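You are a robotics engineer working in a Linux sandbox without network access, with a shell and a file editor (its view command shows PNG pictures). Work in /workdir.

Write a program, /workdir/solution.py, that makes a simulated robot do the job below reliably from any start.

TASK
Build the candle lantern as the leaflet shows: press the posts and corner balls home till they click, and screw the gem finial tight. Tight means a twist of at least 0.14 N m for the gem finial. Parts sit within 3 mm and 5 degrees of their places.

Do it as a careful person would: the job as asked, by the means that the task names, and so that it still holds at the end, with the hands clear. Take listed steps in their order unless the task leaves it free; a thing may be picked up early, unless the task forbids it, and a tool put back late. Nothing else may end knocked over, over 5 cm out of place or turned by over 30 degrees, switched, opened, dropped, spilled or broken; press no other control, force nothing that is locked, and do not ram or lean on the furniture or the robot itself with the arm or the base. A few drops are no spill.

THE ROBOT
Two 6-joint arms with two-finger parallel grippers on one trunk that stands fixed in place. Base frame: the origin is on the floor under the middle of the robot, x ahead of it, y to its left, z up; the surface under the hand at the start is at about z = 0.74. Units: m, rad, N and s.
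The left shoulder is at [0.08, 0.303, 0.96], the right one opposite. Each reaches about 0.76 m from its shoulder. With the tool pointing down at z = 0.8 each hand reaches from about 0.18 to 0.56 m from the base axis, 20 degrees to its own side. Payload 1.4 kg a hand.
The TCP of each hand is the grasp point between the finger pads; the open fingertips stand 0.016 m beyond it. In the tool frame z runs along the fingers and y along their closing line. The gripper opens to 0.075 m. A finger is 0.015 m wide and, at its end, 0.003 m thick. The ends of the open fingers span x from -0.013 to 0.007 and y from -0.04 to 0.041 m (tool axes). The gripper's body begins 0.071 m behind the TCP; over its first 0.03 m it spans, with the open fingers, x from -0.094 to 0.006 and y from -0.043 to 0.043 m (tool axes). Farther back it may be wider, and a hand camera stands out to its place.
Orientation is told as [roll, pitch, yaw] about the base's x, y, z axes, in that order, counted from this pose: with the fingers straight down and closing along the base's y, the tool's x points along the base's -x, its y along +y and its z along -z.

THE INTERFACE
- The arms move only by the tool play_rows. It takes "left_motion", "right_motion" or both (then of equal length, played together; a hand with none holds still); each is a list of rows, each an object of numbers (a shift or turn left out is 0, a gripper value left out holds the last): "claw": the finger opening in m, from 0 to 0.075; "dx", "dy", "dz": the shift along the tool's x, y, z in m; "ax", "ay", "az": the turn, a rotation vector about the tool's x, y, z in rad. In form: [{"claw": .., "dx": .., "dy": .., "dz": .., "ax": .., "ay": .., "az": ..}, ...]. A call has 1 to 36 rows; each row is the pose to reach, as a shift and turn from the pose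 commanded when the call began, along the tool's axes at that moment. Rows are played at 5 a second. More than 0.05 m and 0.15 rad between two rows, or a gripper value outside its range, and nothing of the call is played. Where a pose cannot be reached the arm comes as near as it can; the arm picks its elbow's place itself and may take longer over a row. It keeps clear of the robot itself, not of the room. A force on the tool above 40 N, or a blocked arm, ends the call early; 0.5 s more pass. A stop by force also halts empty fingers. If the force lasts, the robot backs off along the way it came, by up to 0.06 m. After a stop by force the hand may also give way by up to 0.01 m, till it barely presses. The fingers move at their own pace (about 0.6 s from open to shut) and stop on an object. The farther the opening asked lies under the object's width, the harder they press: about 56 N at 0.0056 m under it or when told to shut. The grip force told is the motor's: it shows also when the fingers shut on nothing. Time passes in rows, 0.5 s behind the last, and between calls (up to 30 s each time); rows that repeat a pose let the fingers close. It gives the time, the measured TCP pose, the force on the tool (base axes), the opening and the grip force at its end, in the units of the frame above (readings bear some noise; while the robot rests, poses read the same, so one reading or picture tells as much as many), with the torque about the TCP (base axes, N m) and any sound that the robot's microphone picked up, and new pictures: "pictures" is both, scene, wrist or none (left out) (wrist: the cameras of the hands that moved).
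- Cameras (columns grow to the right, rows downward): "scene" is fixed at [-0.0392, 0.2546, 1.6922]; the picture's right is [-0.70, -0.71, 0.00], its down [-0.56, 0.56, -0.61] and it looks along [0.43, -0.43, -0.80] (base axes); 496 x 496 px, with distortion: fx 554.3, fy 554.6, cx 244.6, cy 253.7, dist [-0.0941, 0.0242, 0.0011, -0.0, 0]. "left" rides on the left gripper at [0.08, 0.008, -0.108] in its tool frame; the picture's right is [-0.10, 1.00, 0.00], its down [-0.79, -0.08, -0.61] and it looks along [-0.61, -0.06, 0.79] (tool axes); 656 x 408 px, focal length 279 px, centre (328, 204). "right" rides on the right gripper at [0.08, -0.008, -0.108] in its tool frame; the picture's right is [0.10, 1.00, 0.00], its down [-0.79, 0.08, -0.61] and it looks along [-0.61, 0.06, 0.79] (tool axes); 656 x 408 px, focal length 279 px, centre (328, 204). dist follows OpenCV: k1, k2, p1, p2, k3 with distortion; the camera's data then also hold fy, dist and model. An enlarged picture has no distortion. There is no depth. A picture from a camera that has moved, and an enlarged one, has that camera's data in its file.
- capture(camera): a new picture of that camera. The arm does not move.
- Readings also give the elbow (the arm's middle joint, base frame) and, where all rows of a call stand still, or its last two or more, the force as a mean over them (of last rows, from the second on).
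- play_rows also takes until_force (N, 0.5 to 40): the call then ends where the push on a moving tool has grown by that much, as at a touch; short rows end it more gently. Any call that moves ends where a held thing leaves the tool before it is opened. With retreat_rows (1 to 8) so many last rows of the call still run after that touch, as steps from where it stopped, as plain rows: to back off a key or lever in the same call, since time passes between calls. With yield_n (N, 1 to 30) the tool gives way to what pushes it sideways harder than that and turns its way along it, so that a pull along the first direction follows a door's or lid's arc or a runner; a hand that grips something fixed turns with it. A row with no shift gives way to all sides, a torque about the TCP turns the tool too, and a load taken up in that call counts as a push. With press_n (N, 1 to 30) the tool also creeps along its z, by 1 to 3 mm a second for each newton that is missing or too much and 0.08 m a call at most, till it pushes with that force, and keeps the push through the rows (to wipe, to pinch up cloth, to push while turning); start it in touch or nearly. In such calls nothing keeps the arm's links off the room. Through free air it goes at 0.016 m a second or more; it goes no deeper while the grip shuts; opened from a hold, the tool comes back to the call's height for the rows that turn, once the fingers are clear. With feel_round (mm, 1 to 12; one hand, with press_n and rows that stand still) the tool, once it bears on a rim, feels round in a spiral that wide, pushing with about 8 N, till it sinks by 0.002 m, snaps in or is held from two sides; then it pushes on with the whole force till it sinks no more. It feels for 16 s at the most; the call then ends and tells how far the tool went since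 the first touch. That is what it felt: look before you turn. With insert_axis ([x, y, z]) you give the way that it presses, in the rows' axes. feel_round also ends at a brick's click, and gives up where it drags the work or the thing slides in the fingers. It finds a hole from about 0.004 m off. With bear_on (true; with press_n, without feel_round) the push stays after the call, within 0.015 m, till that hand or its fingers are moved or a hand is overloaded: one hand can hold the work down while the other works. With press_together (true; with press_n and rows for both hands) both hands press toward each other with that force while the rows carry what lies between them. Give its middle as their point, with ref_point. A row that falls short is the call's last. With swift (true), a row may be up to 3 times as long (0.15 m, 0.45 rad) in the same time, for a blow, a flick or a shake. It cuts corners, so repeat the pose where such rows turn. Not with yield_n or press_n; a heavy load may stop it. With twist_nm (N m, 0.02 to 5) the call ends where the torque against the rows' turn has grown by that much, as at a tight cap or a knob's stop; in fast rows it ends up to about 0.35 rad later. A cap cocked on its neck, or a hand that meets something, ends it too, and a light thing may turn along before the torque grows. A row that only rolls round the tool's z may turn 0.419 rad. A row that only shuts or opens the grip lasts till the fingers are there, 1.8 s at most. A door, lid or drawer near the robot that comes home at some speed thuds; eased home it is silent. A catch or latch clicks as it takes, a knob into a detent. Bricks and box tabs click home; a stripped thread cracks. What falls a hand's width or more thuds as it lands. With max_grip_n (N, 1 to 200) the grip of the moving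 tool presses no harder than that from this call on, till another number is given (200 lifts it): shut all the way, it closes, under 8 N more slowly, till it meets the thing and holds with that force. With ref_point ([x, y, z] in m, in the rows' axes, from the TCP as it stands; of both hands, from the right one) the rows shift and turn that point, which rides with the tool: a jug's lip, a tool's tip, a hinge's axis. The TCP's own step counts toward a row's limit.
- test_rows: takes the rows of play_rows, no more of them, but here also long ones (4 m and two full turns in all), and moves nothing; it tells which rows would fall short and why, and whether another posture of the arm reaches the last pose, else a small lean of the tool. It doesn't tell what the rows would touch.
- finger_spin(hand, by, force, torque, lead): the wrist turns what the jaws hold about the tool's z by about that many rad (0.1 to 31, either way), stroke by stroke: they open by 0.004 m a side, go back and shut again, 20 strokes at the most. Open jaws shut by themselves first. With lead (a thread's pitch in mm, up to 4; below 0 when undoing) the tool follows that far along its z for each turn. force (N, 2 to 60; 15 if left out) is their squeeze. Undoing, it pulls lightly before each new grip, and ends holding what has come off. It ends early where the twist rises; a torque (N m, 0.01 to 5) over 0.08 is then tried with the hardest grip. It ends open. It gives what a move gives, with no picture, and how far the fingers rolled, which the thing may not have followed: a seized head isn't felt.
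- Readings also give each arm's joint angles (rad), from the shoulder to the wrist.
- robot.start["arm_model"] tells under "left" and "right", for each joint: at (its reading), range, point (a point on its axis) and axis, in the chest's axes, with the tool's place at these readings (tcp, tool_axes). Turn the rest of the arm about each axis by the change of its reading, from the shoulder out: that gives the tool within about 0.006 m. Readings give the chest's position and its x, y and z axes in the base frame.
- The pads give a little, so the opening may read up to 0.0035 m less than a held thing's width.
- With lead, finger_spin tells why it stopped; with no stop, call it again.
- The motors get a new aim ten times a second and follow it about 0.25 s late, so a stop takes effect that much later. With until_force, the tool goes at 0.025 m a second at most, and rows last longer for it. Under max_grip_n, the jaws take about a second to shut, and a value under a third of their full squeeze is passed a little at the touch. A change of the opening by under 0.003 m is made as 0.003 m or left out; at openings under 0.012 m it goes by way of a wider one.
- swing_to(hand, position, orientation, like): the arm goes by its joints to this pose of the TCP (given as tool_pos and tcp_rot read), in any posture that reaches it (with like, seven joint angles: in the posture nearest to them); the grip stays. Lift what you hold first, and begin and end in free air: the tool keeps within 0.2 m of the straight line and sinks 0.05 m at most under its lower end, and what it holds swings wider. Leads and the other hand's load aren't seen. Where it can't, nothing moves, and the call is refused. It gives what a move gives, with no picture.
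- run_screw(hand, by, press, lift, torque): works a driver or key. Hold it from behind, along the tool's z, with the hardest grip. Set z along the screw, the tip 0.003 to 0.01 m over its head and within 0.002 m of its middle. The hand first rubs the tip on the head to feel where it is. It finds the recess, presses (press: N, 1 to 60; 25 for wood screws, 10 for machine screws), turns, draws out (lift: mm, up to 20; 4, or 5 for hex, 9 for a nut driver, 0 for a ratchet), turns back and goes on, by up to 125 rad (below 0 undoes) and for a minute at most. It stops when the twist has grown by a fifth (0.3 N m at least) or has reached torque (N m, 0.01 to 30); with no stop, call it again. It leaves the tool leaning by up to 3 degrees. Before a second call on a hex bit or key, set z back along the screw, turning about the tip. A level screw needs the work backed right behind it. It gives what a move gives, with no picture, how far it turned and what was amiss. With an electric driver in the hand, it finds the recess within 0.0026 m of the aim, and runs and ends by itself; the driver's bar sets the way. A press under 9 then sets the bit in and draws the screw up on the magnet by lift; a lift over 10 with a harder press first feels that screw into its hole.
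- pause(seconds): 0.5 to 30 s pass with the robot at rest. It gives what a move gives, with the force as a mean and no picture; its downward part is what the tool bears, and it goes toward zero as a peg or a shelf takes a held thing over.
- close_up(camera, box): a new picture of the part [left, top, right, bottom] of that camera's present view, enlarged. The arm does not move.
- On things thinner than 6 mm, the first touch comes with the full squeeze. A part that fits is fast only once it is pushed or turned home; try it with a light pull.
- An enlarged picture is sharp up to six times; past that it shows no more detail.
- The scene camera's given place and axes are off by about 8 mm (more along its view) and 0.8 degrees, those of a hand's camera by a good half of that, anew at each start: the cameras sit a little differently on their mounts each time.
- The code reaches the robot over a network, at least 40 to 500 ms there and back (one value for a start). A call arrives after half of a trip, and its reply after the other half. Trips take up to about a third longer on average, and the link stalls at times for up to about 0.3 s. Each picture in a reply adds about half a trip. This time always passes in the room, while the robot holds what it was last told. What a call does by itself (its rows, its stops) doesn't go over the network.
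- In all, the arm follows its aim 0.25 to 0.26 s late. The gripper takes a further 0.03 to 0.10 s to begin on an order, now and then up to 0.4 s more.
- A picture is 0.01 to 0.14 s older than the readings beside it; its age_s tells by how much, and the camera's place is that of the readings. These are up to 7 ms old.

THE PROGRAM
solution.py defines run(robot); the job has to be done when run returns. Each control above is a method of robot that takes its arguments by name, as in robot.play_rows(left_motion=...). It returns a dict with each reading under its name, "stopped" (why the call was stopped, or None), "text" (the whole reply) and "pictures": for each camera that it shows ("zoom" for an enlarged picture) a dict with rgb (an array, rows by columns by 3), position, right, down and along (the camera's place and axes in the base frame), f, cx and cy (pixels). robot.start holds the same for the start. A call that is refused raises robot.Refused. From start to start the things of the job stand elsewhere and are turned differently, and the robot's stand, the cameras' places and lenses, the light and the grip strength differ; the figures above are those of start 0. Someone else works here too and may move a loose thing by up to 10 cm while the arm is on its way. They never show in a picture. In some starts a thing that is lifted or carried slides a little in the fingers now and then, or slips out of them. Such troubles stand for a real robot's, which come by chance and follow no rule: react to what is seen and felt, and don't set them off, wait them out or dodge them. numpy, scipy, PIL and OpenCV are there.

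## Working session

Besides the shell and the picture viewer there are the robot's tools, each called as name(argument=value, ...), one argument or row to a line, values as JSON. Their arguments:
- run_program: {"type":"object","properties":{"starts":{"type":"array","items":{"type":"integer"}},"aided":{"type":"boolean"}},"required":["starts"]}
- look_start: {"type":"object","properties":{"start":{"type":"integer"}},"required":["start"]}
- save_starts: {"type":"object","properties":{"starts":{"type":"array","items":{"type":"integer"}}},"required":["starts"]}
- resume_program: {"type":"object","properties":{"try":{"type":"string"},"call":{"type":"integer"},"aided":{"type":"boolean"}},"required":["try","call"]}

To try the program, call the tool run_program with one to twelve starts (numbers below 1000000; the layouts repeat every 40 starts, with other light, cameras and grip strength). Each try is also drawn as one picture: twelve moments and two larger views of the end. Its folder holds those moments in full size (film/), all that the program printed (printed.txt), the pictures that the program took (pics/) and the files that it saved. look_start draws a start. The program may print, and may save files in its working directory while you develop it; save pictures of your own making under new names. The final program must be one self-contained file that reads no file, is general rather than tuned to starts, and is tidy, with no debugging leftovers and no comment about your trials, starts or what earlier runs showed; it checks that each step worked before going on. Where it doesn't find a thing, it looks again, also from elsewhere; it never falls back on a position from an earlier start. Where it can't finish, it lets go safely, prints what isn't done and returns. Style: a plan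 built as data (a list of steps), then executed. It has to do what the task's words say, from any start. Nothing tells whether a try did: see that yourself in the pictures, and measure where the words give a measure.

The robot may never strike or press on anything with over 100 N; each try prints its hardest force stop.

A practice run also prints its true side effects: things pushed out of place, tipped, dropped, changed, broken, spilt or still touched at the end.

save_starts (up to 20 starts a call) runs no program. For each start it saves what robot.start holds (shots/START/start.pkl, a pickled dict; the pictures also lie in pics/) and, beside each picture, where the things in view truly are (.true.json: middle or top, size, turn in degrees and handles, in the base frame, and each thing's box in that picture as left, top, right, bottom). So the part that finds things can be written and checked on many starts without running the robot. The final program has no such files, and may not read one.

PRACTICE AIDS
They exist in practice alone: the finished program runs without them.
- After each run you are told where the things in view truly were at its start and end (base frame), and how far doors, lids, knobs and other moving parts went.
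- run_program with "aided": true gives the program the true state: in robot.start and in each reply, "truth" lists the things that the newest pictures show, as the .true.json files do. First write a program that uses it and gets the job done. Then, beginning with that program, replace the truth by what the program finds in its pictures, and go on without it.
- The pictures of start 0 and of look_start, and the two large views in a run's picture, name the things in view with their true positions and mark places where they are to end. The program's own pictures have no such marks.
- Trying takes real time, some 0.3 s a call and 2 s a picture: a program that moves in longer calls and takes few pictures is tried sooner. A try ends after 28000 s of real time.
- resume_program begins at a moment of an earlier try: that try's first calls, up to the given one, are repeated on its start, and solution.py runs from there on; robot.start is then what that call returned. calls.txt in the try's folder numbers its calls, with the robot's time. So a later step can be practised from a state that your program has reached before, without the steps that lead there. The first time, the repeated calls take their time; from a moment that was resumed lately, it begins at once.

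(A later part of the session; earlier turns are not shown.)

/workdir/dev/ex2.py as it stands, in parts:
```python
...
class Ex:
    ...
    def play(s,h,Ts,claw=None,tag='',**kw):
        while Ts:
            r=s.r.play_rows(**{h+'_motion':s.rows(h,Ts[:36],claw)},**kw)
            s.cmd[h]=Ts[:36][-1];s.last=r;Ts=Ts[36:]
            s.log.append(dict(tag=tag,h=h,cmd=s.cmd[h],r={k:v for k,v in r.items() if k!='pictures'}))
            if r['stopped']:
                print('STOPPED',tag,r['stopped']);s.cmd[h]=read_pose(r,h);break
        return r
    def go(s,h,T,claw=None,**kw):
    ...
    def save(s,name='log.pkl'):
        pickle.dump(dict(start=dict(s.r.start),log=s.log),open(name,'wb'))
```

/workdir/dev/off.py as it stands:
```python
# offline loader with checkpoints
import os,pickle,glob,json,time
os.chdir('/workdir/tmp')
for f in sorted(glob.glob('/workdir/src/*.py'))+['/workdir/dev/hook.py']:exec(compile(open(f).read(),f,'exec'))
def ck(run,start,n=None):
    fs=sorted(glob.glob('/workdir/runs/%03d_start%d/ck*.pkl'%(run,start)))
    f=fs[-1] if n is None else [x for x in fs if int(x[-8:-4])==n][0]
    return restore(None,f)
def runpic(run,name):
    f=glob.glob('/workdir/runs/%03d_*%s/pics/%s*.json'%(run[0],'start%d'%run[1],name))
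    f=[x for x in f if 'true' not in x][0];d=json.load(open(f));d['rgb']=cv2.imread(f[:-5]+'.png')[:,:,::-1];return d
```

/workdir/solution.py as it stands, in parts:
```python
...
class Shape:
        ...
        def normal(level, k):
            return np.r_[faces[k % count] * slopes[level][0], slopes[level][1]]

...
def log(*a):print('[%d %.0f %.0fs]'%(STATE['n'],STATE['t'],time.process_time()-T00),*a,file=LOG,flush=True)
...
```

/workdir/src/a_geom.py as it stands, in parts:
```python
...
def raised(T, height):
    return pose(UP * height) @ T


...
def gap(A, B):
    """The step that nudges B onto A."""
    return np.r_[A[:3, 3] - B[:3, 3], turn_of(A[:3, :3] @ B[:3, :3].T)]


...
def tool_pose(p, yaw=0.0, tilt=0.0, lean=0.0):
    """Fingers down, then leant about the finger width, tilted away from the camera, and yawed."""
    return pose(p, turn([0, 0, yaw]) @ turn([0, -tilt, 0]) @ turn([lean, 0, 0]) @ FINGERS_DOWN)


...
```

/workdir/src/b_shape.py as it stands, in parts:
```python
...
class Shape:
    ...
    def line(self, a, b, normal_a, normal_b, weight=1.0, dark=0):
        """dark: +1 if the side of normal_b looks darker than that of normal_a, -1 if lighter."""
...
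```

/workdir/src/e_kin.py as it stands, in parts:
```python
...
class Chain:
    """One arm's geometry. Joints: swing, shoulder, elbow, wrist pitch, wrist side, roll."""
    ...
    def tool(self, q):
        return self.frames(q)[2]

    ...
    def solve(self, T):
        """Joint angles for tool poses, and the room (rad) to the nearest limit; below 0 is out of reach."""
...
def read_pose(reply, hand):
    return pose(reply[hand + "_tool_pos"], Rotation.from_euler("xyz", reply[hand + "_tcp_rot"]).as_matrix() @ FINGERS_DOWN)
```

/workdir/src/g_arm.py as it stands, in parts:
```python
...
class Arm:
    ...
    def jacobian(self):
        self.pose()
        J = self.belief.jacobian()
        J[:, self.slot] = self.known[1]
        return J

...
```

```bash
cd /workdir && ls -la runs/00[4-9]*/*.pkl runs/010*/*.pkl; cat dev/ex2.py | head -60; cat dev/e6.py dev/e7.py; ls -lt dev | head -30
```

```text
-rw-r--r-- 1 agent agent 25101586 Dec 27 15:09 runs/004_start0/log.pkl
-rw-r--r-- 1 agent agent 27702811 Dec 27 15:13 runs/005_start10/log.pkl
-rw-r--r-- 1 agent agent 73632477 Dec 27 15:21 runs/007_start18/log.pkl
-rw-r--r-- 1 agent agent 73632335 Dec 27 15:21 runs/007_start2/log.pkl
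-rw-r--r-- 1 agent agent 73632292 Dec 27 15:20 runs/007_start3/log.pkl
-rw-r--r-- 1 agent agent 15244303 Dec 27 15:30 runs/008_start3/log.pkl
import pickle,time
np.set_printoptions(suppress=True,linewidth=200,precision=3)
class Ex:
    def __init__(s,robot):
        s.r=robot;s.last=st=robot.start;s.log=[]
        s.k={h:Chain(st['arm_model'][h],np.array([0,0,.96])) for h in('left','right')}
        s.cmd={h:read_pose(st,h) for h in s.k}
        s.mount={h:inv(read_pose(st,h))@pose(st['pictures'][h]['position'],np.array([st['pictures'][h][n] for n in('right','down','along')]).T) for h in s.k}
        s.truth={}
        for t in st.get('truth',[]):s.truth.setdefault(t['name'],[]).append(t)
    def rows(s,h,Ts,claw=None):
        out=[]
        for T in Ts:
            D=inv(s.cmd[h])@T
            row={k:float(v) for k,v in zip(('dx','dy','dz','ax','ay','az'),np.r_[D[:3,3],turn_of(D[:3,:3])])}
            if claw is not None:row['claw']=claw
            out.append(row)
        return out
    def play(s,h,Ts,claw=None,tag='',**kw):
        while Ts:
            r=s.r.play_rows(**{h+'_motion':s.rows(h,Ts[:36],claw)},**kw)
            s.cmd[h]=Ts[:36][-1];s.last=r;Ts=Ts[36:]
            s.log.append(dict(tag=tag,h=h,cmd=s.cmd[h],r={k:v for k,v in r.items() if k!='pictures'}))
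            if r['stopped']:
                print('STOPPED',tag,r['stopped']);s.cmd[h]=read_pose(r,h);break
        return r
    def go(s,h,T,claw=None,**kw):
        k=s.k[h];a=k.solve(s.cmd[h])[0];b,room=k.solve(T)
        if room<0:print('unreach',h,T[:3,3],b)
        n=1
        while True:
            Ts=list(k.tool(np.linspace(a,b,n+1)));g=np.array([gap(x,y) for x,y in zip(Ts,Ts[1:])])
            if np.linalg.norm(g[:,:3],axis=1).max()<.04 and np.linalg.norm(g[:,3:],axis=1).max()<.14:break
            n+=1
        return s.play(h,Ts[1:]+Ts[-1:],claw,**kw)
    def line(s,h,T,step=.01,claw=None,**kw):
        g=gap(T,s.cmd[h]);n=max(1,math.ceil(max(np.linalg.norm(g[:3])/step,np.linalg.norm(g[3:])/.12)))
        return s.play(h,[nudged(s.cmd[h],g*i/n) for i in range(1,n+1)]+[T],claw,**kw)
    def err(s,h,T=None):
        g=gap(read_pose(s.last,h),s.cmd[h] if T is None else T);return np.round(g[:3]/MM,1),np.round(g[3:]/DEG,2)
    def shot(s,h,X=None,z=1,tag=''):
        if z==1:r=s.r.capture(camera=h)
        else:
            c=moved(inv(read_pose(s.last,h)@s.mount[h]),X);u,v=c[:2]/c[2]*279.2+[328,204]
            w,hh=328/z,204/z;u=min(max(u,w),656-w);v=min(max(v,hh),408-hh)
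            r=s.r.close_up(camera=h,box=[u-w,v-hh,u+w,v+hh])
        p=list(r['pictures'].values())[0]
        s.log.append(dict(tag=tag,h=h,pic=p,cmd=s.cmd[h],r={k:v for k,v in s.last.items() if k!='pictures'},truth=r.get('truth')))
        return p
    def view(s,h,target,dist,yaw,tilt,pix=(328,110),lean=0):
        loc=moved(s.mount[h],unit([(pix[0]-328)/279.2,(pix[1]-204)/279.2,1])*dist)
        T=tool_pose([0,0,0],yaw*DEG,tilt*DEG,lean*DEG);T[:3,3]=np.array(target)-T[:3,:3]@loc
        return T
    def save(s,name='log.pkl'):
        pickle.dump(dict(start=dict(s.r.start),log=s.log),open(name,'wb'))
def run(robot):
    x=Ex(robot)
    x.go('left',tool_pose([.27,.33,1.02],-.3))
    C=np.array([.35,-.14,.96])
    x.go('right',tool_pose(C,0))
    T=x.view('left',C+[0,0,.03],.36,-80,50,(328,130));print(T[:3,3],x.k['left'].solve(T))
    x.go('left',T)
    for yaw,op in((10,.075),(10,0.),(55,.075),(100,.075),(100,0.),(100,.025),(-35,.075),(-80,.075)):
        x.go('right',tool_pose(C,yaw*DEG),claw=op);x.play('right',[x.cmd['right']]*3,claw=op)
        x.shot('left',tag='hand');x.shot('left',C+[0,0,.03],2.5,tag='hand')
    x.save()
def run(robot):
    x=Ex(robot);rng=np.random.default_rng(0);h='right';k=x.k[h]
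    def e():
        g=gap(read_pose(x.last,h),P);return np.r_[g[:3]/MM,g[3:]/DEG]
    for P in(tool_pose([.38,-.2,.93],.2),tool_pose([.55,-.1,.96],.9,.6)):
        x.go(h,P);print('arrive',e())
        for i in range(3):x.play(h,[P]);print('same',e())
        for i in range(8):
            x.play(h,[nudged(P,np.r_[.001*(i+1),0,0,0,0,0])]);print('x+',i+1,e())
        for i in range(8):
            x.play(h,[nudged(P,np.r_[.008,0,-.002*(i+1),0,0,0])]*2);print('z-',2*i+2,e())
        for i in range(4):
            x.line(h,raised(P,.03));x.line(h,P,.005);print('reapproach',e())
        for i in range(6):
            t=nudged(P,np.r_[rng.normal(size=3)*.003,0,0,0]);o=[]
            for n in range(4):
                x.play(h,[nudged(x.cmd[h],gap(t,read_pose(x.last,h)))]);o.append(np.linalg.norm(gap(t,read_pose(x.last,h))[:3])/MM)
            print('servo',np.array(o))
total 184
-rw-r--r-- 1 agent agent  704 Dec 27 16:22 u1.py
-rw-r--r-- 1 agent agent  628 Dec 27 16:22 off.py
-rw-r--r-- 1 agent agent  864 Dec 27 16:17 m2.py
-rw-r--r-- 1 agent agent 4425 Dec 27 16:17 hook.py
-rw-r--r-- 1 agent agent 1210 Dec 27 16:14 t19.py
-rw-r--r-- 1 agent agent  509 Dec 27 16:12 load.py
-rw-r--r-- 1 agent agent  797 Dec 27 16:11 ov.py
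-rw-r--r-- 1 agent agent  355 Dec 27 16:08 m1.py
-rwxr-xr-x 1 agent agent  276 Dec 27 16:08 build.sh
-rw-r--r-- 1 agent agent 1219 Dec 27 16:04 t18.py
-rw-r--r-- 1 agent agent  306 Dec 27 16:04 t17.py
-rw-r--r-- 1 agent agent 1369 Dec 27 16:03 t16.py
-rw-r--r-- 1 agent agent  814 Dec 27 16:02 t15.py
-rw-r--r-- 1 agent agent 2370 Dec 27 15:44 t14.py
-rw-r--r-- 1 agent agent  510 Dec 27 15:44 truth.py
-rw-r--r-- 1 agent agent 1150 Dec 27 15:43 t13.py
-rw-r--r-- 1 agent agent 1785 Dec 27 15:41 t12.py
-rw-r--r-- 1 agent agent 1057 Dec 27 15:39 e8.py
-rw-r--r-- 1 agent agent  958 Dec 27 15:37 e7.py
-rw-r--r-- 1 agent agent 1232 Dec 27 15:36 t11.py
-rw-r--r-- 1 agent agent 1135 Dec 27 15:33 t10.py
-rw-r--r-- 1 agent agent 5296 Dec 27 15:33 geo0.py
-rw-r--r-- 1 agent agent 3591 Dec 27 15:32 t9.py
-rw-r--r-- 1 agent agent  366 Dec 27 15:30 t8.py
-rw-r--r-- 1 agent agent  536 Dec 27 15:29 e6.py
-rw-r--r-- 1 agent agent  796 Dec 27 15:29 t7.py
-rw-r--r-- 1 agent agent  644 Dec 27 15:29 lay.py
-rw-r--r-- 1 agent agent  457 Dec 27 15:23 t6.py
-rw-r--r-- 1 agent agent 2811 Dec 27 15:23 t5.pyls: cannot access 'runs/010*/*.pkl': No such file or directory
```

```bash
cd /workdir && cat > dev/e9.py <<'EOF'
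def run(robot):
    x=Ex(robot);rng=np.random.default_rng(0);h='right';k=x.k[h]
    x.go(h,tool_pose([.33,-.35,.98],0),claw=0.)
    for P in(tool_pose([.38,-.2,.93],.2),tool_pose([.5,-.15,.96],.9,.5),tool_pose([.3,-.3,.9],-1.2)):
        x.go(h,P,tag='go');q0=k.solve(P)[0];q=q0.copy()
        for i in range(45):
            sc=rng.choice([.003,.007,.015,.03])
            q=q+rng.normal(size=6)*sc-.15*(q-q0)
            x.play(h,[k.tool(q)]*(1 if i%3 else 2),tag='step')
            if i%9==0:
                r=robot.pause(seconds=1.5);x.log.append(dict(tag='pause',h=h,cmd=x.cmd[h],r={a:b for a,b in r.items() if a!='pictures'}))
    x.save()
EOF
cat src/a_geom.py src/e_kin.py dev/ex2.py dev/e9.py > solution.py; python -c "import solution"
```

```text
(no output)
```

run_program(
  starts=[3,5],
)

```text
start 3: the program ran to its end; ended at 163 s after 154 calls; force stops 0; side effects: none; picture: runs/015_start3/film.png
truly, at the start (base frame, m): lantern plinth middle [0.377, -0.105, 0.753], turned 30.0 degrees; mirror pane middle [0.25, 0.169, 0.797], turned -90.0 degrees; lattice pane middle [0.318, 0.169, 0.797], turned -90.0 degrees; lattice pane middle [0.386, 0.17, 0.797], turned -90.0 degrees; lattice pane middle [0.454, 0.171, 0.797], turned -90.0 degrees; candle cup middle [0.248, -0.285, 0.76], turned -147.0 degrees; battery candle middle [0.241, -0.382, 0.781], turned -22.0 degrees; top frame middle [0.39, -0.297, 0.759], turned 76.0 degrees; lantern roof middle [0.463, -0.474, 0.774], turned -89.0 degrees; grooved post middle [0.253, 0.049, 0.808], turned -90.0 degrees; grooved post middle [0.321, 0.049, 0.808], turned -90.0 degrees; grooved post middle [0.389, 0.05, 0.808], turned -90.0 degrees; grooved post middle [0.457, 0.051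, 0.808], turned -90.0 degrees; gem finial middle [0.221, -0.462, 0.76], turned -90.0 degrees; corner ball middle [0.35, -0.465, 0.758], turned 141.0 degrees; corner ball middle [0.305, -0.422, 0.758], turned -80.0 degrees
truly, at the end (base frame, m): lantern plinth middle [0.377, -0.105, 0.753], turned 30.0 degrees; mirror pane middle [0.25, 0.169, 0.797], turned -90.0 degrees; lattice pane middle [0.318, 0.169, 0.797], turned -90.0 degrees; lattice pane middle [0.386, 0.17, 0.797], turned -90.0 degrees; lattice pane middle [0.454, 0.171, 0.797], turned -90.0 degrees; candle cup middle [0.248, -0.285, 0.76], turned -147.0 degrees; battery candle middle [0.241, -0.382, 0.781], turned -22.0 degrees; top frame middle [0.39, -0.297, 0.759], turned 76.0 degrees; lantern roof middle [0.463, -0.474, 0.774], turned -89.0 degrees; grooved post middle [0.253, 0.049, 0.808], turned -90.0 degrees; grooved post middle [0.321, 0.049, 0.808], turned -90.0 degrees; grooved post middle [0.389, 0.05, 0.808], turned -90.0 degrees; grooved post middle [0.457, 0.051, 0.808], turned -90.0 degrees; gem finial middle [0.221, -0.462, 0.76], turned -90.0 degrees; corner ball middle [0.35, -0.465, 0.758], turned 141.0 degrees; corner ball middle [0.305, -0.422, 0.758], turned -80.0 degrees

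start 5: the program ran to its end; ended at 175 s after 154 calls; force stops 0; side effects: none; picture: runs/015_start5/film.png
truly, at the start (base frame, m): lantern plinth middle [0.446, -0.132, 0.753], turned -7.0 degrees; mirror pane middle [0.227, 0.16, 0.797], turned -87.0 degrees; lattice pane middle [0.295, 0.164, 0.797], turned -87.0 degrees; lattice pane middle [0.363, 0.168, 0.797], turned -87.0 degrees; lattice pane middle [0.43, 0.172, 0.797], turned -87.0 degrees; candle cup middle [0.198, -0.252, 0.758], turned -41.0 degrees; battery candle middle [0.253, -0.375, 0.781], turned -90.0 degrees; top frame middle [0.403, -0.299, 0.759], turned -172.0 degrees; lantern roof middle [0.446, -0.46, 0.774], turned -176.0 degrees; grooved post middle [0.235, 0.04, 0.808], turned -87.0 degrees; grooved post middle [0.303, 0.044, 0.808], turned -87.0 degrees; grooved post middle [0.371, 0.048, 0.808], turned -87.0 degrees; grooved post middle [0.439, 0.052, 0.808], turned -87.0 degrees; gem finial middle [0.241, -0.446, 0.76], turned 83.0 degrees; corner ball middle [0.303, -0.437, 0.758], turned 127.0 degrees; corner ball middle [0.317, -0.504, 0.758], turned 11.0 degrees
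truly, at the end (base frame, m): lantern plinth middle [0.446, -0.132, 0.753], turned -7.0 degrees; mirror pane middle [0.227, 0.16, 0.797], turned -87.0 degrees; lattice pane middle [0.295, 0.164, 0.797], turned -87.0 degrees; lattice pane middle [0.363, 0.168, 0.797], turned -87.0 degrees; lattice pane middle [0.43, 0.172, 0.797], turned -87.0 degrees; candle cup middle [0.198, -0.252, 0.758], turned -41.0 degrees; battery candle middle [0.253, -0.375, 0.781], turned -90.0 degrees; top frame middle [0.403, -0.299, 0.759], turned -172.0 degrees; lantern roof middle [0.446, -0.46, 0.774], turned -176.0 degrees; grooved post middle [0.235, 0.04, 0.808], turned -87.0 degrees; grooved post middle [0.303, 0.044, 0.808], turned -87.0 degrees; grooved post middle [0.371, 0.048, 0.808], turned -87.0 degrees; grooved post middle [0.439, 0.052, 0.808], turned -87.0 degrees; gem finial middle [0.241, -0.446, 0.76], turned 83.0 degrees; corner ball middle [0.303, -0.437, 0.758], turned 127.0 degrees; corner ball middle [0.317, -0.504, 0.758], turned 11.0 degrees
```

```bash
cd /workdir && cat > dev/u2.py <<'EOF'
exec(open('/workdir/dev/off.py').read())
import matplotlib
EOF
python -c "import matplotlib" ; cat > dev/u2.py <<'EOF'
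exec(open('/workdir/dev/off.py').read())
im=np.full((1000,1500,3),255,np.uint8)
for row,st in enumerate((3,5)):
    D=pickle.load(open(f'/workdir/runs/015_start{st}/log.pkl','rb'));k=Chain(D['start']['arm_model']['right'],np.array([0,0,.96]))
    L=D['log'];qc=np.array([k.solve(l['cmd'])[0] for l in L]);q=np.array([k.solve(read_pose(l['r'],'right'))[0] for l in L])
    tau=np.array([k.jacobian(a).T@np.r_[l['r']['right_force'],l['r']['right_torque']] for a,l in zip(q,L)])
    e=qc-q;tag=np.array([l['tag'] for l in L]);dq=np.diff(q,axis=0,prepend=q[:1])
    seg=np.cumsum(tag=='go')
    print('pause drift',np.abs(dq[tag=='pause']).mean(0)*1e3)
    for j in range(6):
        m=(tag=='step');A=np.c_[e[m,j],np.eye(4)[seg[m]][:,1:]];c=np.linalg.lstsq(A,tau[m,j],rcond=None)[0]
        o=[]
        for s in(1,2,3):
            up,dn=(m&(seg==s)&(sg*dq[:,j]>.001) for sg in(1,-1))
            o.append('%5.1f±%.1f/%5.1f±%.1f'%(e[up,j].mean()*1e3,e[up,j].std()*1e3,e[dn,j].mean()*1e3,e[dn,j].std()*1e3))
            for a,b in zip(dq[m&(seg==s),j],e[m&(seg==s),j]):cv2.circle(im,(int(250+500*(j%3)+np.clip(a,-.04,.04)*6000),int(125+250*(j//3)+500*row-b*5000)),2,[(255,0,0),(0,160,0),(0,0,255)][s-1],-1)
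        cv2.line(im,(500*(j%3)+10,125+250*(j//3)+500*row),(500*(j%3)+490,125+250*(j//3)+500*row),(0,0,0))
        print(st,j,'K %.1f'%c[0],c[1:],'res %.3f'%np.std(tau[m,j]-A@c),*o)
cv2.imwrite('/workdir/tmp/a.png',im)
EOF
python dev/u2.py
```

```text
pause drift [0.38 0.46 0.7  0.45 0.14 0.27]
3 0 K -15.4 [ 0.01  0.02 -0.01] res 0.274   0.9±2.1/ -2.8±2.6   1.0±2.0/ -3.1±2.3   1.5±3.4/ -1.3±3.1
3 1 K -0.4 [0.05 0.08 0.04] res 0.536   7.0±4.3/ -4.3±3.6   5.1±4.9/ -4.8±4.0   4.4±2.7/ -2.8±2.2
3 2 K -69.6 [-0.26 -0.15 -0.24] res 1.178  -2.0±3.1/ -5.1±4.3  -0.5±5.0/ -3.9±6.7   2.4±2.3/ -5.4±3.5
3 3 K -5.7 [-0.08 -0.09 -0.07] res 0.862   4.3±3.9/ -0.6±3.0   4.9±5.4/ -1.4±5.5   5.8±2.6/  0.5±4.1
3 4 K -3.4 [-0.02 -0.01  0.01] res 0.124   1.2±2.8/ -3.2±3.3   0.8±2.3/ -1.9±2.8   2.0±2.1/ -3.0±2.4
3 5 K -1.4 [ 0.01 -0.02  0.01] res 0.099   2.2±2.5/ -3.3±3.0   2.9±2.7/ -2.9±2.4   1.9±4.9/ -3.4±3.5
pause drift [0.92 0.62 0.97 0.84 0.59 0.63]
5 0 K -16.5 [0.05 0.02 0.  ] res 0.269   3.0±2.6/ -2.1±3.2   1.7±2.6/ -2.2±2.1  -1.3±3.5/ -4.1±3.3
5 1 K -1.1 [0.09 0.25 0.05] res 0.559   3.8±3.2/ -6.1±4.4   2.4±4.8/ -5.5±5.0   1.9±2.9/ -4.9±3.7
5 2 K -31.0 [0.03 0.31 0.06] res 1.253   2.8±4.6/ -3.3±4.0  -1.1±3.4/  0.2±5.4   3.4±3.2/ -3.7±3.2
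5 3 K -30.8 [-0.03  0.24  0.03] res 0.881   2.1±2.7/ -1.6±4.6   2.8±5.0/ -0.8±6.2   2.3±3.2/ -2.1±2.6
5 4 K 1.2 [-0.02  0.   -0.03] res 0.128   2.2±2.6/ -1.8±3.5   2.1±2.5/ -1.2±2.5   1.7±1.5/ -2.7±2.2
5 5 K -5.9 [ 0.01  0.02 -0.02] res 0.102   3.2±3.7/ -1.8±2.7   2.1±4.0/ -2.7±2.2   0.3±3.3/ -6.0±3.6Traceback (most recent call last):
  File "<string>", line 1, in <module>
    import matplotlib
ModuleNotFoundError: No module named 'matplotlib'
```

View /workdir/tmp/a.png

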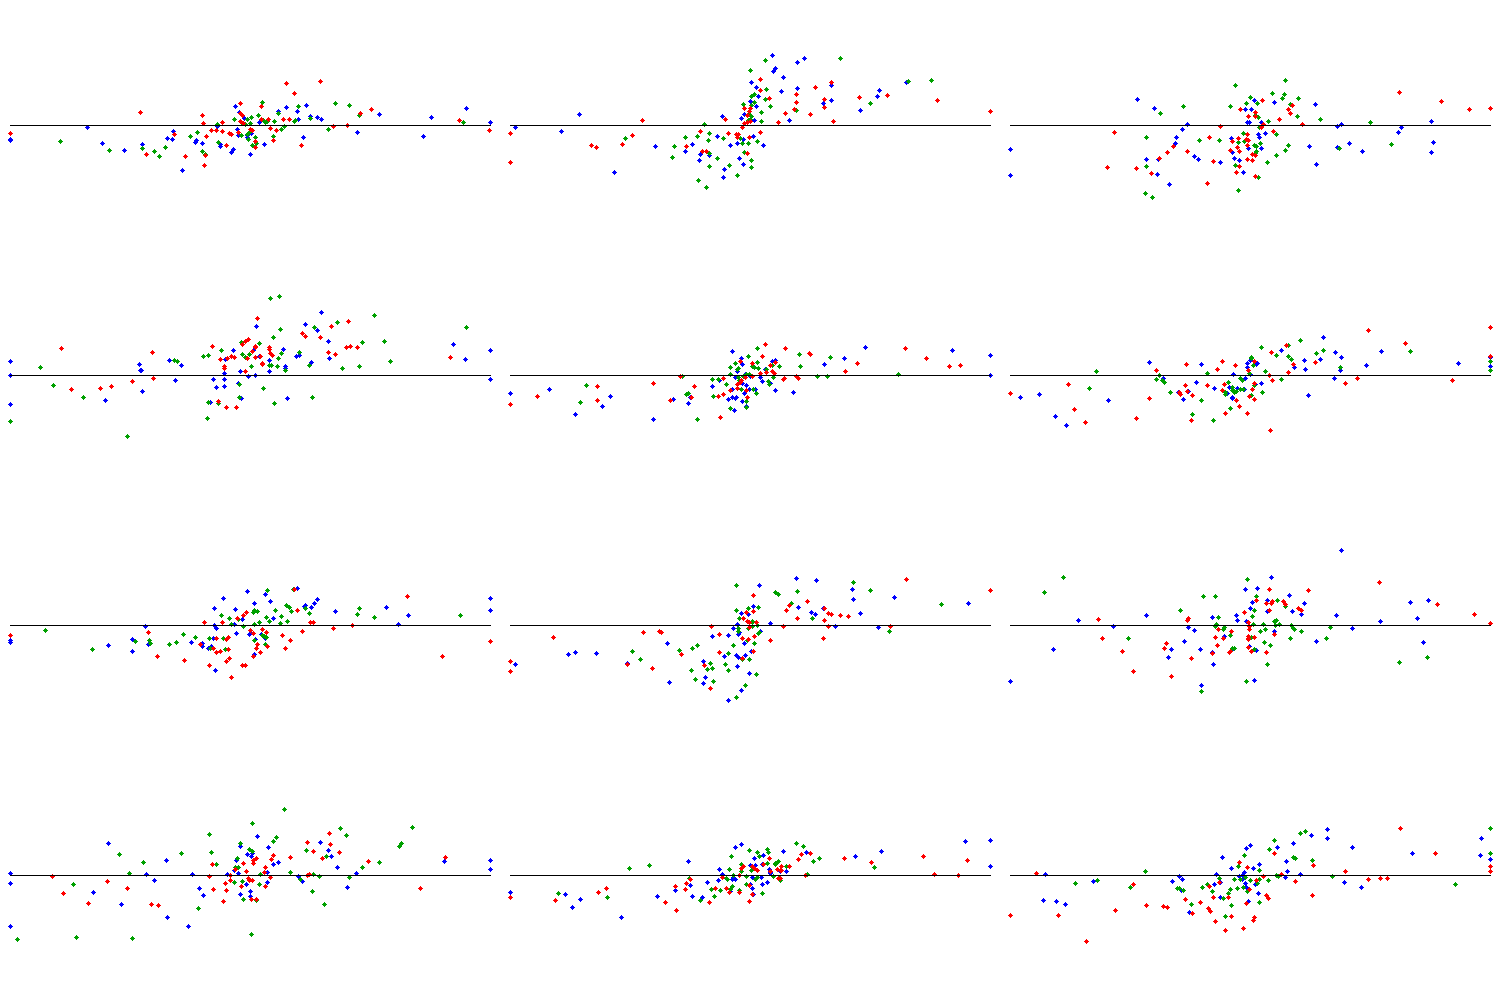

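```bash
cd /workdir && cat > dev/u3.py <<'EOF'
exec(open('/workdir/dev/off.py').read())
im=np.full((1000,1500,3),255,np.uint8)
for row,st in enumerate((3,5)):
    D=pickle.load(open(f'/workdir/runs/015_start{st}/log.pkl','rb'));k=Chain(D['start']['arm_model']['right'],np.array([0,0,.96]))
    L=D['log'];qc=np.array([k.solve(l['cmd'])[0] for l in L]);q=np.array([k.solve(read_pose(l['r'],'right'))[0] for l in L])
    e=qc-q;tag=np.array([l['tag'] for l in L]);dq=np.diff(q,axis=0,prepend=q[:1]);dc=np.diff(qc,axis=0,prepend=q[:1]);ep=np.roll(e,1,0)
    seg=np.cumsum(tag=='go');m=tag=='step'
    g=np.array([gap(l['cmd'],read_pose(l['r'],'right')) for l in L])/U
    print('cart err sd',g[m].std(0))
    if row==0:
        for i in range(2,22):print(tag[i][:2],dc[i]*1e3,dq[i]*1e3,e[i]*1e3,g[i,:3])
    for j in range(6):
        for a,b,s in zip((ep+dc)[m,j],e[m,j],seg[m]):cv2.circle(im,(int(250+500*(j%3)+np.clip(a,-.04,.04)*6000),int(125+250*(j//3)+500*row-b*5000)),2,[(255,0,0),(0,160,0),(0,0,255),(0,0,0)][s-1],-1)
        x=ep+dc;A=np.c_[np.tanh(x/.008),np.tanh(dc/.008),ep,x,np.eye(5)[seg][:,1:]][m];c=np.linalg.lstsq(A,e[m,j],rcond=None)[0]
        print(j,'sd %.2f res %.2f'%(e[m,j].std()*1e3,(e[m,j]-A@c).std()*1e3),c[:12]*1e3,c[12:24])
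cv2.imwrite('/workdir/tmp/a.png',im)
EOF
python dev/u3.py
```

```text
cart err sd [1.35 1.1  2.01 0.22 0.4  0.26]
st [ -3.96  19.21   3.15 -16.07  10.85  39.12] [ -2.49  21.58  -2.66 -13.45  12.49  43.52] [ 3.67  6.83 -6.6   2.92  2.18  1.75] [ 0.56  1.16 -0.7 ]
pa [0. 0. 0. 0. 0. 0.] [ 1.99  0.86 -0.84 -0.02  0.   -0.01] [ 1.68  5.98 -5.76  2.94  2.18  1.76] [ 0.56  0.46 -0.6 ]
st [ 14.8  -13.44 -19.45  -6.94  -1.01 -40.74] [ 17.98  -3.33 -15.41  -4.28   4.24 -35.03] [-1.5  -4.13 -9.8   0.27 -3.07 -3.95] [2.63 0.64 3.44]
st [-20.31 -11.85  -5.72  -1.29   4.7   15.88] [-17.9  -10.72  -9.32  -1.63   3.42   9.03] [-3.92 -5.26 -6.2   0.61 -1.79  2.9 ] [ 1.86 -0.43  3.09]
st [ 1.04  5.01  1.31  4.7   0.53 -1.86] [-0.39 -1.47 -0.29  1.56 -2.01 -0.4 ] [-2.49  1.23 -4.6   3.75  0.74  1.44] [ 0.55 -0.8   0.72]
st [-5.19 -3.04  4.65 -4.13 -3.72 -2.97] [-2.75  0.55 -0.38 -0.17 -0.03 -0.75] [-4.93 -2.36  0.43 -0.2  -2.95 -0.79] [ 0.35 -1.2   0.68]
st [ 18.27   7.06  13.07 -16.06  -5.59  22.11] [  9.5    0.04  18.81 -18.41  -6.26  19.48] [ 3.85  4.66 -5.31  2.15 -2.28  1.84] [ 0.22  1.93 -0.28]
st [-19.58  22.27  20.64  17.69   3.1   -9.44] [-12.92  21.21  15.26  13.1    2.07  -3.82] [-2.81  5.71  0.07  6.74 -1.25 -3.78] [-1.57 -1.38 -1.49]
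st [ 12.45   9.94   9.97  12.52   1.17 -11.77] [  6.08   4.32  14.53   9.19   0.15 -11.98] [ 3.55 11.32 -4.49 10.07 -0.23 -3.57] [-1.9   0.54 -2.08]
st [ 20.07 -43.92   7.71  14.33  19.38 -37.07] [ 21.59 -31.34  11.05  11.97  15.78 -32.35] [ 2.03 -1.26 -7.83 12.44  3.36 -8.3 ] [-0.66 -0.49  2.59]
st [-22.49 -11.78 -40.39  51.47 -19.29  13.88] [-11.27  -4.23 -43.25  58.95 -10.23   9.68] [-9.18 -8.81 -4.98  4.96 -5.7  -4.09] [ 0.94 -2.02  3.93]
pa [0. 0. 0. 0. 0. 0.] [-0.3  -0.74  0.44 -0.7   0.09 -0.29] [-8.89 -8.07 -5.42  5.66 -5.79 -3.8 ] [ 0.84 -1.92  3.83]
st [ 48.24  42.69  19.76 -74.54   0.04  22.44] [ 36.14  26.06  14.59 -68.76  -2.85  15.19] [ 3.21  8.57 -0.25 -0.12 -2.9   3.45] [-0.78  1.54 -2.65]
st [  8.56 -12.59  25.13 -17.06 -11.45  12.59] [ 10.17  -1.06  25.3  -18.09  -9.89  15.15] [ 1.61 -2.96 -0.42  0.91 -4.46  0.89] [-0.42  1.25  1.07]
st [ 52.29   4.22 -24.97  -6.02 -32.54 -41.65] [ 53.35  -0.94 -13.44  -4.2  -29.09 -30.61] [  0.55   2.2  -11.94  -0.9   -7.91 -10.15] [2.75 2.29 1.79]
st [  3.29  15.37  36.61 -16.43  55.75  -5.7 ] [  2.98   3.72  30.19 -18.19  48.01 -11.04] [ 0.85 13.85 -5.52  0.86 -0.18 -4.81] [ 0.58  0.36 -3.19]
st [-17.42  -6.58  -6.97  11.77  -2.81   2.02] [-13.79   1.49  -4.89  10.18  -2.43  -2.8 ] [-2.78  5.78 -7.6   2.44 -0.55  0.01] [ 1.53 -0.28 -0.17]
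st [-53.74 -45.43   8.41  36.6   -7.8  -28.76] [-53.6  -39.14   2.57  35.92  -3.52 -23.61] [-2.92 -0.52 -1.76  3.12 -4.82 -5.14] [-0.12 -0.43  0.66]
st [-24.65  -7.27   1.38 -32.33   4.1   -0.94] [-27.13  -5.48   1.44 -24.14  -0.83  -8.12] [-0.44 -2.31 -1.81 -5.07  0.1   2.04] [1.75 0.47 0.89]
st [-0.98  3.99 -6.73 11.13 -7.62 17.88] [ 0.33  0.78 -2.96  3.22 -2.94 12.33] [-1.76  0.91 -5.58  2.83 -4.58  7.59] [0.66 0.75 1.  ]
0 sd 3.11 res 1.79 [ 3.85 -0.88 -0.38  0.98 -0.19 -0.96 -0.13  0.36 -0.38 -0.26  0.42  0.12] [ 0.15  0.   -0.04 -0.02 -0.11  0.1  -0.04  0.03  0.05 -0.04  0.02  0.03]
1 sd 5.82 res 2.33 [ 2.52  5.89  0.15 -3.45  0.78  0.41 -1.77  2.01  0.92  3.72 -0.69 -0.05] [-0.14  0.13 -0.    0.18 -0.27  0.02 -0.05 -0.06 -0.05 -0.   -0.02 -0.02]
2 sd 4.97 res 2.93 [-0.35  1.5   2.29  2.95 -2.34 -0.87  0.52 -3.07  0.92 -3.47  1.42 -0.91] [-0.01 -0.16  0.15 -0.28  0.45 -0.05  0.02  0.02  0.07  0.01  0.02  0.09]
3 sd 4.88 res 2.90 [ 0.61 -1.87 -0.6   0.22 -0.71  0.25 -1.13  2.19  0.76  4.    0.59  0.68] [-0.05  0.07 -0.07  0.36 -0.12  0.04  0.01 -0.01  0.01  0.    0.   -0.04]
4 sd 3.35 res 1.78 [-0.41  1.87 -0.71  0.36  4.38 -0.27  0.61 -2.06 -0.   -0.11 -0.35 -0.04] [-0.03 -0.12 -0.02  0.    0.07  0.   -0.   -0.01  0.05  0.   -0.01  0.01]
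5 sd 4.08 res 2.31 [-1.38 -1.32  0.19  1.92 -0.5   2.65  1.86  0.51 -1.05 -0.86  0.74  0.81] [ 0.18  0.06 -0.   -0.03  0.01  0.15 -0.05  0.04  0.05 -0.06  0.    0.02]
cart err sd [1.26 1.33 2.06 0.23 0.4  0.28]
0 sd 3.83 res 2.05 [ 5.62 -0.01  0.96  0.19  1.81 -0.11 -1.15 -0.07 -0.64 -0.16 -2.04 -0.36] [ 0.12 -0.03 -0.11 -0.01 -0.31  0.   -0.05  0.02 -0.    0.01  0.    0.01]
1 sd 5.57 res 2.65 [ 1.26  5.02  0.4  -0.54  3.21  1.3  -1.48  0.7   1.33  1.   -4.04 -0.58] [-0.05  0.04  0.06  0.01 -0.43 -0.05  0.    0.02 -0.07  0.01  0.05 -0.02]
2 sd 4.83 res 3.54 [-6.74 -0.36  5.05 -0.57 -1.28  0.87  6.68  0.87 -1.95 -0.46  0.56 -2.07] [ 0.35 -0.03 -0.13  0.03  0.09 -0.07 -0.01 -0.03  0.04 -0.02  0.01  0.04]
3 sd 4.74 res 3.26 [ 4.49  2.8   0.21  1.95 -0.72  0.66 -4.55 -2.74  1.67 -0.13  0.6  -0.6 ] [-0.17 -0.13 -0.01 -0.03  0.04 -0.    0.   -0.02 -0.03  0.09  0.02 -0.  ]
4 sd 3.18 res 1.68 [ 0.1   0.45  0.85  1.18  3.37  0.58 -0.34  0.54 -0.43 -1.29  0.02 -0.3 ] [ 0.01 -0.   -0.07 -0.09  0.04 -0.08  0.01 -0.04  0.01  0.02  0.01 -0.02]
5 sd 4.53 res 2.41 [-0.12  0.53 -0.99 -1.04 -0.54  2.29  0.12  0.08 -0.02  0.7   0.19  1.71] [ 0.14 -0.02  0.01  0.04  0.03  0.22  0.   -0.01  0.08  0.02 -0.01 -0.  ]
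```

```bash
cd /workdir && cat > dev/e10.py <<'EOF'
def run(robot):
    x=Ex(robot);rng=np.random.default_rng(0);h='right';k=x.k[h]
    x.go(h,tool_pose([.33,-.3,.98],0),claw=0.)
    def show(t):
        r=x.last;x.log[-1]['tag']=t
    for P,lat in((tool_pose([.377,-.105,.777],-1.),0),(tool_pose([.265,-.185,.756],-1.2),1)):
        x.go(h,raised(P,.15),tag='go');x.line(h,raised(P,.02),tag='free')
        for d in(0,.01,.02,.04,.06,.04,.02,.04):
            x.line(h,raised(P,-d),tag='press')
        if lat:
            q0=k.solve(raised(P,-.04))[0]
            for j in range(5):
                for s in(1,-1):
                    x.play(h,[k.tool(q0+np.eye(6)[j]*s*.04)]*2,tag='lat%d'%j)
        x.line(h,raised(P,.02),tag='free')
        x.line(h,P,tag='touch')
        x.play(h,[P]*10,tag='press_n',press_n=10)
        x.play(h,[P]*3,tag='still')
        for d in(.01,.02,.03,.04,.06):x.line(h,raised(P,d),tag='up')
        x.line(h,raised(P,.15),tag='up')
        x.cmd[h]=read_pose(x.last,h)
    x.line(h,raised(P,.02),tag='free')
    x.line(h,raised(P,-.04),tag='until',until_force=5);x.play(h,[x.cmd[h]]*3,tag='still');x.line(h,raised(x.cmd[h],.05),tag='up')
    x.save()
EOF
cat src/a_geom.py src/e_kin.py dev/ex2.py dev/e10.py > solution.py; python -c "import solution"
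```

```text
(no output)
```

run_program(
  starts=[3],
)

```text
start 3: the program crashed; ended at 51 s after 32 calls; force stops 4, the hardest at 50 N; side effects: none; picture: runs/016_start3/film.png
truly, at the start (base frame, m): lantern plinth middle [0.377, -0.105, 0.753], turned 30.0 degrees; mirror pane middle [0.25, 0.169, 0.797], turned -90.0 degrees; lattice pane middle [0.318, 0.169, 0.797], turned -90.0 degrees; lattice pane middle [0.386, 0.17, 0.797], turned -90.0 degrees; lattice pane middle [0.454, 0.171, 0.797], turned -90.0 degrees; candle cup middle [0.248, -0.285, 0.76], turned -147.0 degrees; battery candle middle [0.241, -0.382, 0.781], turned -22.0 degrees; top frame middle [0.39, -0.297, 0.759], turned 76.0 degrees; lantern roof middle [0.463, -0.474, 0.774], turned -89.0 degrees; grooved post middle [0.253, 0.049, 0.808], turned -90.0 degrees; grooved post middle [0.321, 0.049, 0.808], turned -90.0 degrees; grooved post middle [0.389, 0.05, 0.808], turned -90.0 degrees; grooved post middle [0.457, 0.051, 0.808], turned -90.0 degrees; gem finial middle [0.221, -0.462, 0.76], turned -90.0 degrees; corner ball middle [0.35, -0.465, 0.758], turned 141.0 degrees; corner ball middle [0.305, -0.422, 0.758], turned -80.0 degrees
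truly, at the end (base frame, m): lantern plinth middle [0.377, -0.105, 0.753], turned 30.0 degrees; mirror pane middle [0.25, 0.169, 0.797], turned -90.0 degrees; lattice pane middle [0.318, 0.169, 0.797], turned -90.0 degrees; lattice pane middle [0.386, 0.17, 0.797], turned -90.0 degrees; lattice pane middle [0.454, 0.171, 0.797], turned -90.0 degrees; candle cup middle [0.248, -0.285, 0.76], turned -147.0 degrees; battery candle middle [0.241, -0.382, 0.781], turned -22.0 degrees; top frame middle [0.39, -0.297, 0.759], turned 76.0 degrees; lantern roof middle [0.463, -0.474, 0.774], turned -89.0 degrees; grooved post middle [0.253, 0.049, 0.808], turned -90.0 degrees; grooved post middle [0.321, 0.049, 0.808], turned -90.0 degrees; grooved post middle [0.389, 0.05, 0.808], turned -90.0 degrees; grooved post middle [0.457, 0.051, 0.808], turned -90.0 degrees; gem finial middle [0.221, -0.462, 0.76], turned -90.0 degrees; corner ball middle [0.35, -0.465, 0.758], turned 141.0 degrees; corner ball middle [0.305, -0.422, 0.758], turned -80.0 degrees
STOPPED press stopped in row 4 (right hand): the force on the tool passed its limit at 47 N (the readings are from after the stop); the commanded pose is now the measured one
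STOPPED press stopped in row 5 (right hand): the force on the tool passed its limit at 50 N (the readings are from after the stop); the commanded pose is now the measured one
STOPPED press stopped in row 5 (right hand): the force on the tool passed its limit at 47 N (the readings are from after the stop); the commanded pose is now the measured one
STOPPED press stopped in row 3 (right hand): the force on the tool passed its limit at 48 N (the readings are from after the stop); the commanded pose is now the measured one
Traceback (most recent call last):
  File "solution.py", line 237, in run
    x.play(h,[k.tool(q0+np.eye(6)[j]*s*.04)]*2,tag='lat%d'%j)
    ~~~~~~^^^^^^^^^^^^^^^^^^^^^^^^^^^^^^^^^^^^^^^^^^^^^^^^^^^
  File "solution.py", line 189, in play
    r=s.r.play_rows(**{h+'_motion':s.rows(h,Ts[:36],claw)},**kw)
Refused: row 1 steps farther than a row can; nothing moved
```

```bash
cd /workdir && cat > dev/u4.py <<'EOF'
exec(open('/workdir/dev/off.py').read())
np.set_printoptions(precision=1)
D=pickle.load(open(f'/workdir/runs/016_start3/log.pkl','rb'));k=Chain(D['start']['arm_model']['right'],np.array([0,0,.96]))
L=D['log'];qc=np.array([k.solve(l['cmd'])[0] for l in L]);q=np.array([k.solve(read_pose(l['r'],'right'))[0] for l in L])
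W=np.array([np.r_[l['r']['right_force'],l['r']['right_torque']] for l in L])
tau=np.array([k.jacobian(a).T@w for a,w in zip(q,W)]);e=qc-q
for l,w,t,ee in zip(L,W,tau,e):
    print(l['tag'].ljust(7),(gap(l['cmd'],read_pose(l['r'],'right'))/U),np.array(l['r']['right_tool_pos'])*1e3,'F',w[:3],'tau',t,'e',np.round(ee*1e3),l['r']['stopped'] or '')
m=np.array([l['tag'][:3] in('lat',) or l['tag']=='press' for l in L])
for j in range(6):
    c=np.polyfit(e[m,j],tau[m,j],1);print(j,c,np.std(tau[m,j]-np.polyval(c,e[m,j])))
EOF
python dev/u4.py
```

```text
Traceback (most recent call last):
  File "/workdir/dev/u4.py", line 3, in <module>
    D=pickle.load(open(f'/workdir/runs/016_start3/log.pkl','rb'));k=Chain(D['start']['arm_model']['right'],np.array([0,0,.96]))
                  ~~~~^^^^^^^^^^^^^^^^^^^^^^^^^^^^^^^^^^^^^^^^^^
FileNotFoundError: [Errno 2] No such file or directory: '/workdir/runs/016_start3/log.pkl'
```

```bash
cd /workdir && cat runs/016_start3/calls.txt | tail -32 | tr '\n' ';'; sed -i 's/for d in(0,.01,.02,.04,.06,.04,.02,.04)/for d in(0,.005,.01,.015,.02,.025,.015,.005,.012)/; s/k.solve(raised(P,-.04))/k.solve(raised(P,-.012))/; s/s\*.04)\]/s*.02)]/' dev/e10.py; cat src/a_geom.py src/e_kin.py dev/ex2.py dev/e10.py > solution.py; python -c "import solution"; sed -i 's/016_/017_/' dev/u4.py
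```

```text
1 1.2 s play_rows;2 3.6 s play_rows;3 7.1 s play_rows;4 8.5 s play_rows;5 9.7 s play_rows;6 10.9 s play_rows;7 12.4 s play_rows;8 13.6 s play_rows;9 14.8 s play_rows;10 16.2 s play_rows;11 17.7 s play_rows;12 19.9 s play_rows;13 21.3 s play_rows;14 23.9 s play_rows;15 25.2 s play_rows;16 26.4 s play_rows;17 27.6 s play_rows;18 28.9 s play_rows;19 30.1 s play_rows;20 31.3 s play_rows;21 34.1 s play_rows;22 35.9 s play_rows;23 39.3 s play_rows;24 40.7 s play_rows;25 42.0 s play_rows;26 43.2 s play_rows;27 44.5 s play_rows;28 46.0 s play_rows;29 47.7 s play_rows;30 49.3 s play_rows;31 50.5 s play_rows;
```

run_program(
  starts=[3],
)

```text
start 3: the program ran to its end; ended at 83 s after 57 calls; force stops 0; side effects: none; picture: runs/017_start3/film.png
truly, at the start (base frame, m): lantern plinth middle [0.377, -0.105, 0.753], turned 30.0 degrees; mirror pane middle [0.25, 0.169, 0.797], turned -90.0 degrees; lattice pane middle [0.318, 0.169, 0.797], turned -90.0 degrees; lattice pane middle [0.386, 0.17, 0.797], turned -90.0 degrees; lattice pane middle [0.454, 0.171, 0.797], turned -90.0 degrees; candle cup middle [0.248, -0.285, 0.76], turned -147.0 degrees; battery candle middle [0.241, -0.382, 0.781], turned -22.0 degrees; top frame middle [0.39, -0.297, 0.759], turned 76.0 degrees; lantern roof middle [0.463, -0.474, 0.774], turned -89.0 degrees; grooved post middle [0.253, 0.049, 0.808], turned -90.0 degrees; grooved post middle [0.321, 0.049, 0.808], turned -90.0 degrees; grooved post middle [0.389, 0.05, 0.808], turned -90.0 degrees; grooved post middle [0.457, 0.051, 0.808], turned -90.0 degrees; gem finial middle [0.221, -0.462, 0.76], turned -90.0 degrees; corner ball middle [0.35, -0.465, 0.758], turned 141.0 degrees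; corner ball middle [0.305, -0.422, 0.758], turned -80.0 degrees
truly, at the end (base frame, m): lantern plinth middle [0.377, -0.105, 0.753], turned 30.0 degrees; mirror pane middle [0.25, 0.169, 0.797], turned -90.0 degrees; lattice pane middle [0.318, 0.169, 0.797], turned -90.0 degrees; lattice pane middle [0.386, 0.17, 0.797], turned -90.0 degrees; lattice pane middle [0.454, 0.171, 0.797], turned -90.0 degrees; candle cup middle [0.248, -0.285, 0.76], turned -147.0 degrees; battery candle middle [0.241, -0.382, 0.781], turned -22.0 degrees; top frame middle [0.39, -0.297, 0.759], turned 76.0 degrees; lantern roof middle [0.463, -0.474, 0.774], turned -89.0 degrees; grooved post middle [0.253, 0.049, 0.808], turned -90.0 degrees; grooved post middle [0.321, 0.049, 0.808], turned -90.0 degrees; grooved post middle [0.389, 0.05, 0.808], turned -90.0 degrees; grooved post middle [0.457, 0.051, 0.808], turned -90.0 degrees; gem finial middle [0.221, -0.462, 0.76], turned -90.0 degrees; corner ball middle [0.35, -0.465, 0.758], turned 141.0 degrees; corner ball middle [0.305, -0.422, 0.758], turned -80.0 degrees
STOPPED until stopped in row 4 (right hand): the force on the tool changed by as much as was asked; the commanded pose now lies on the row's line, as far along as the tool got
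```

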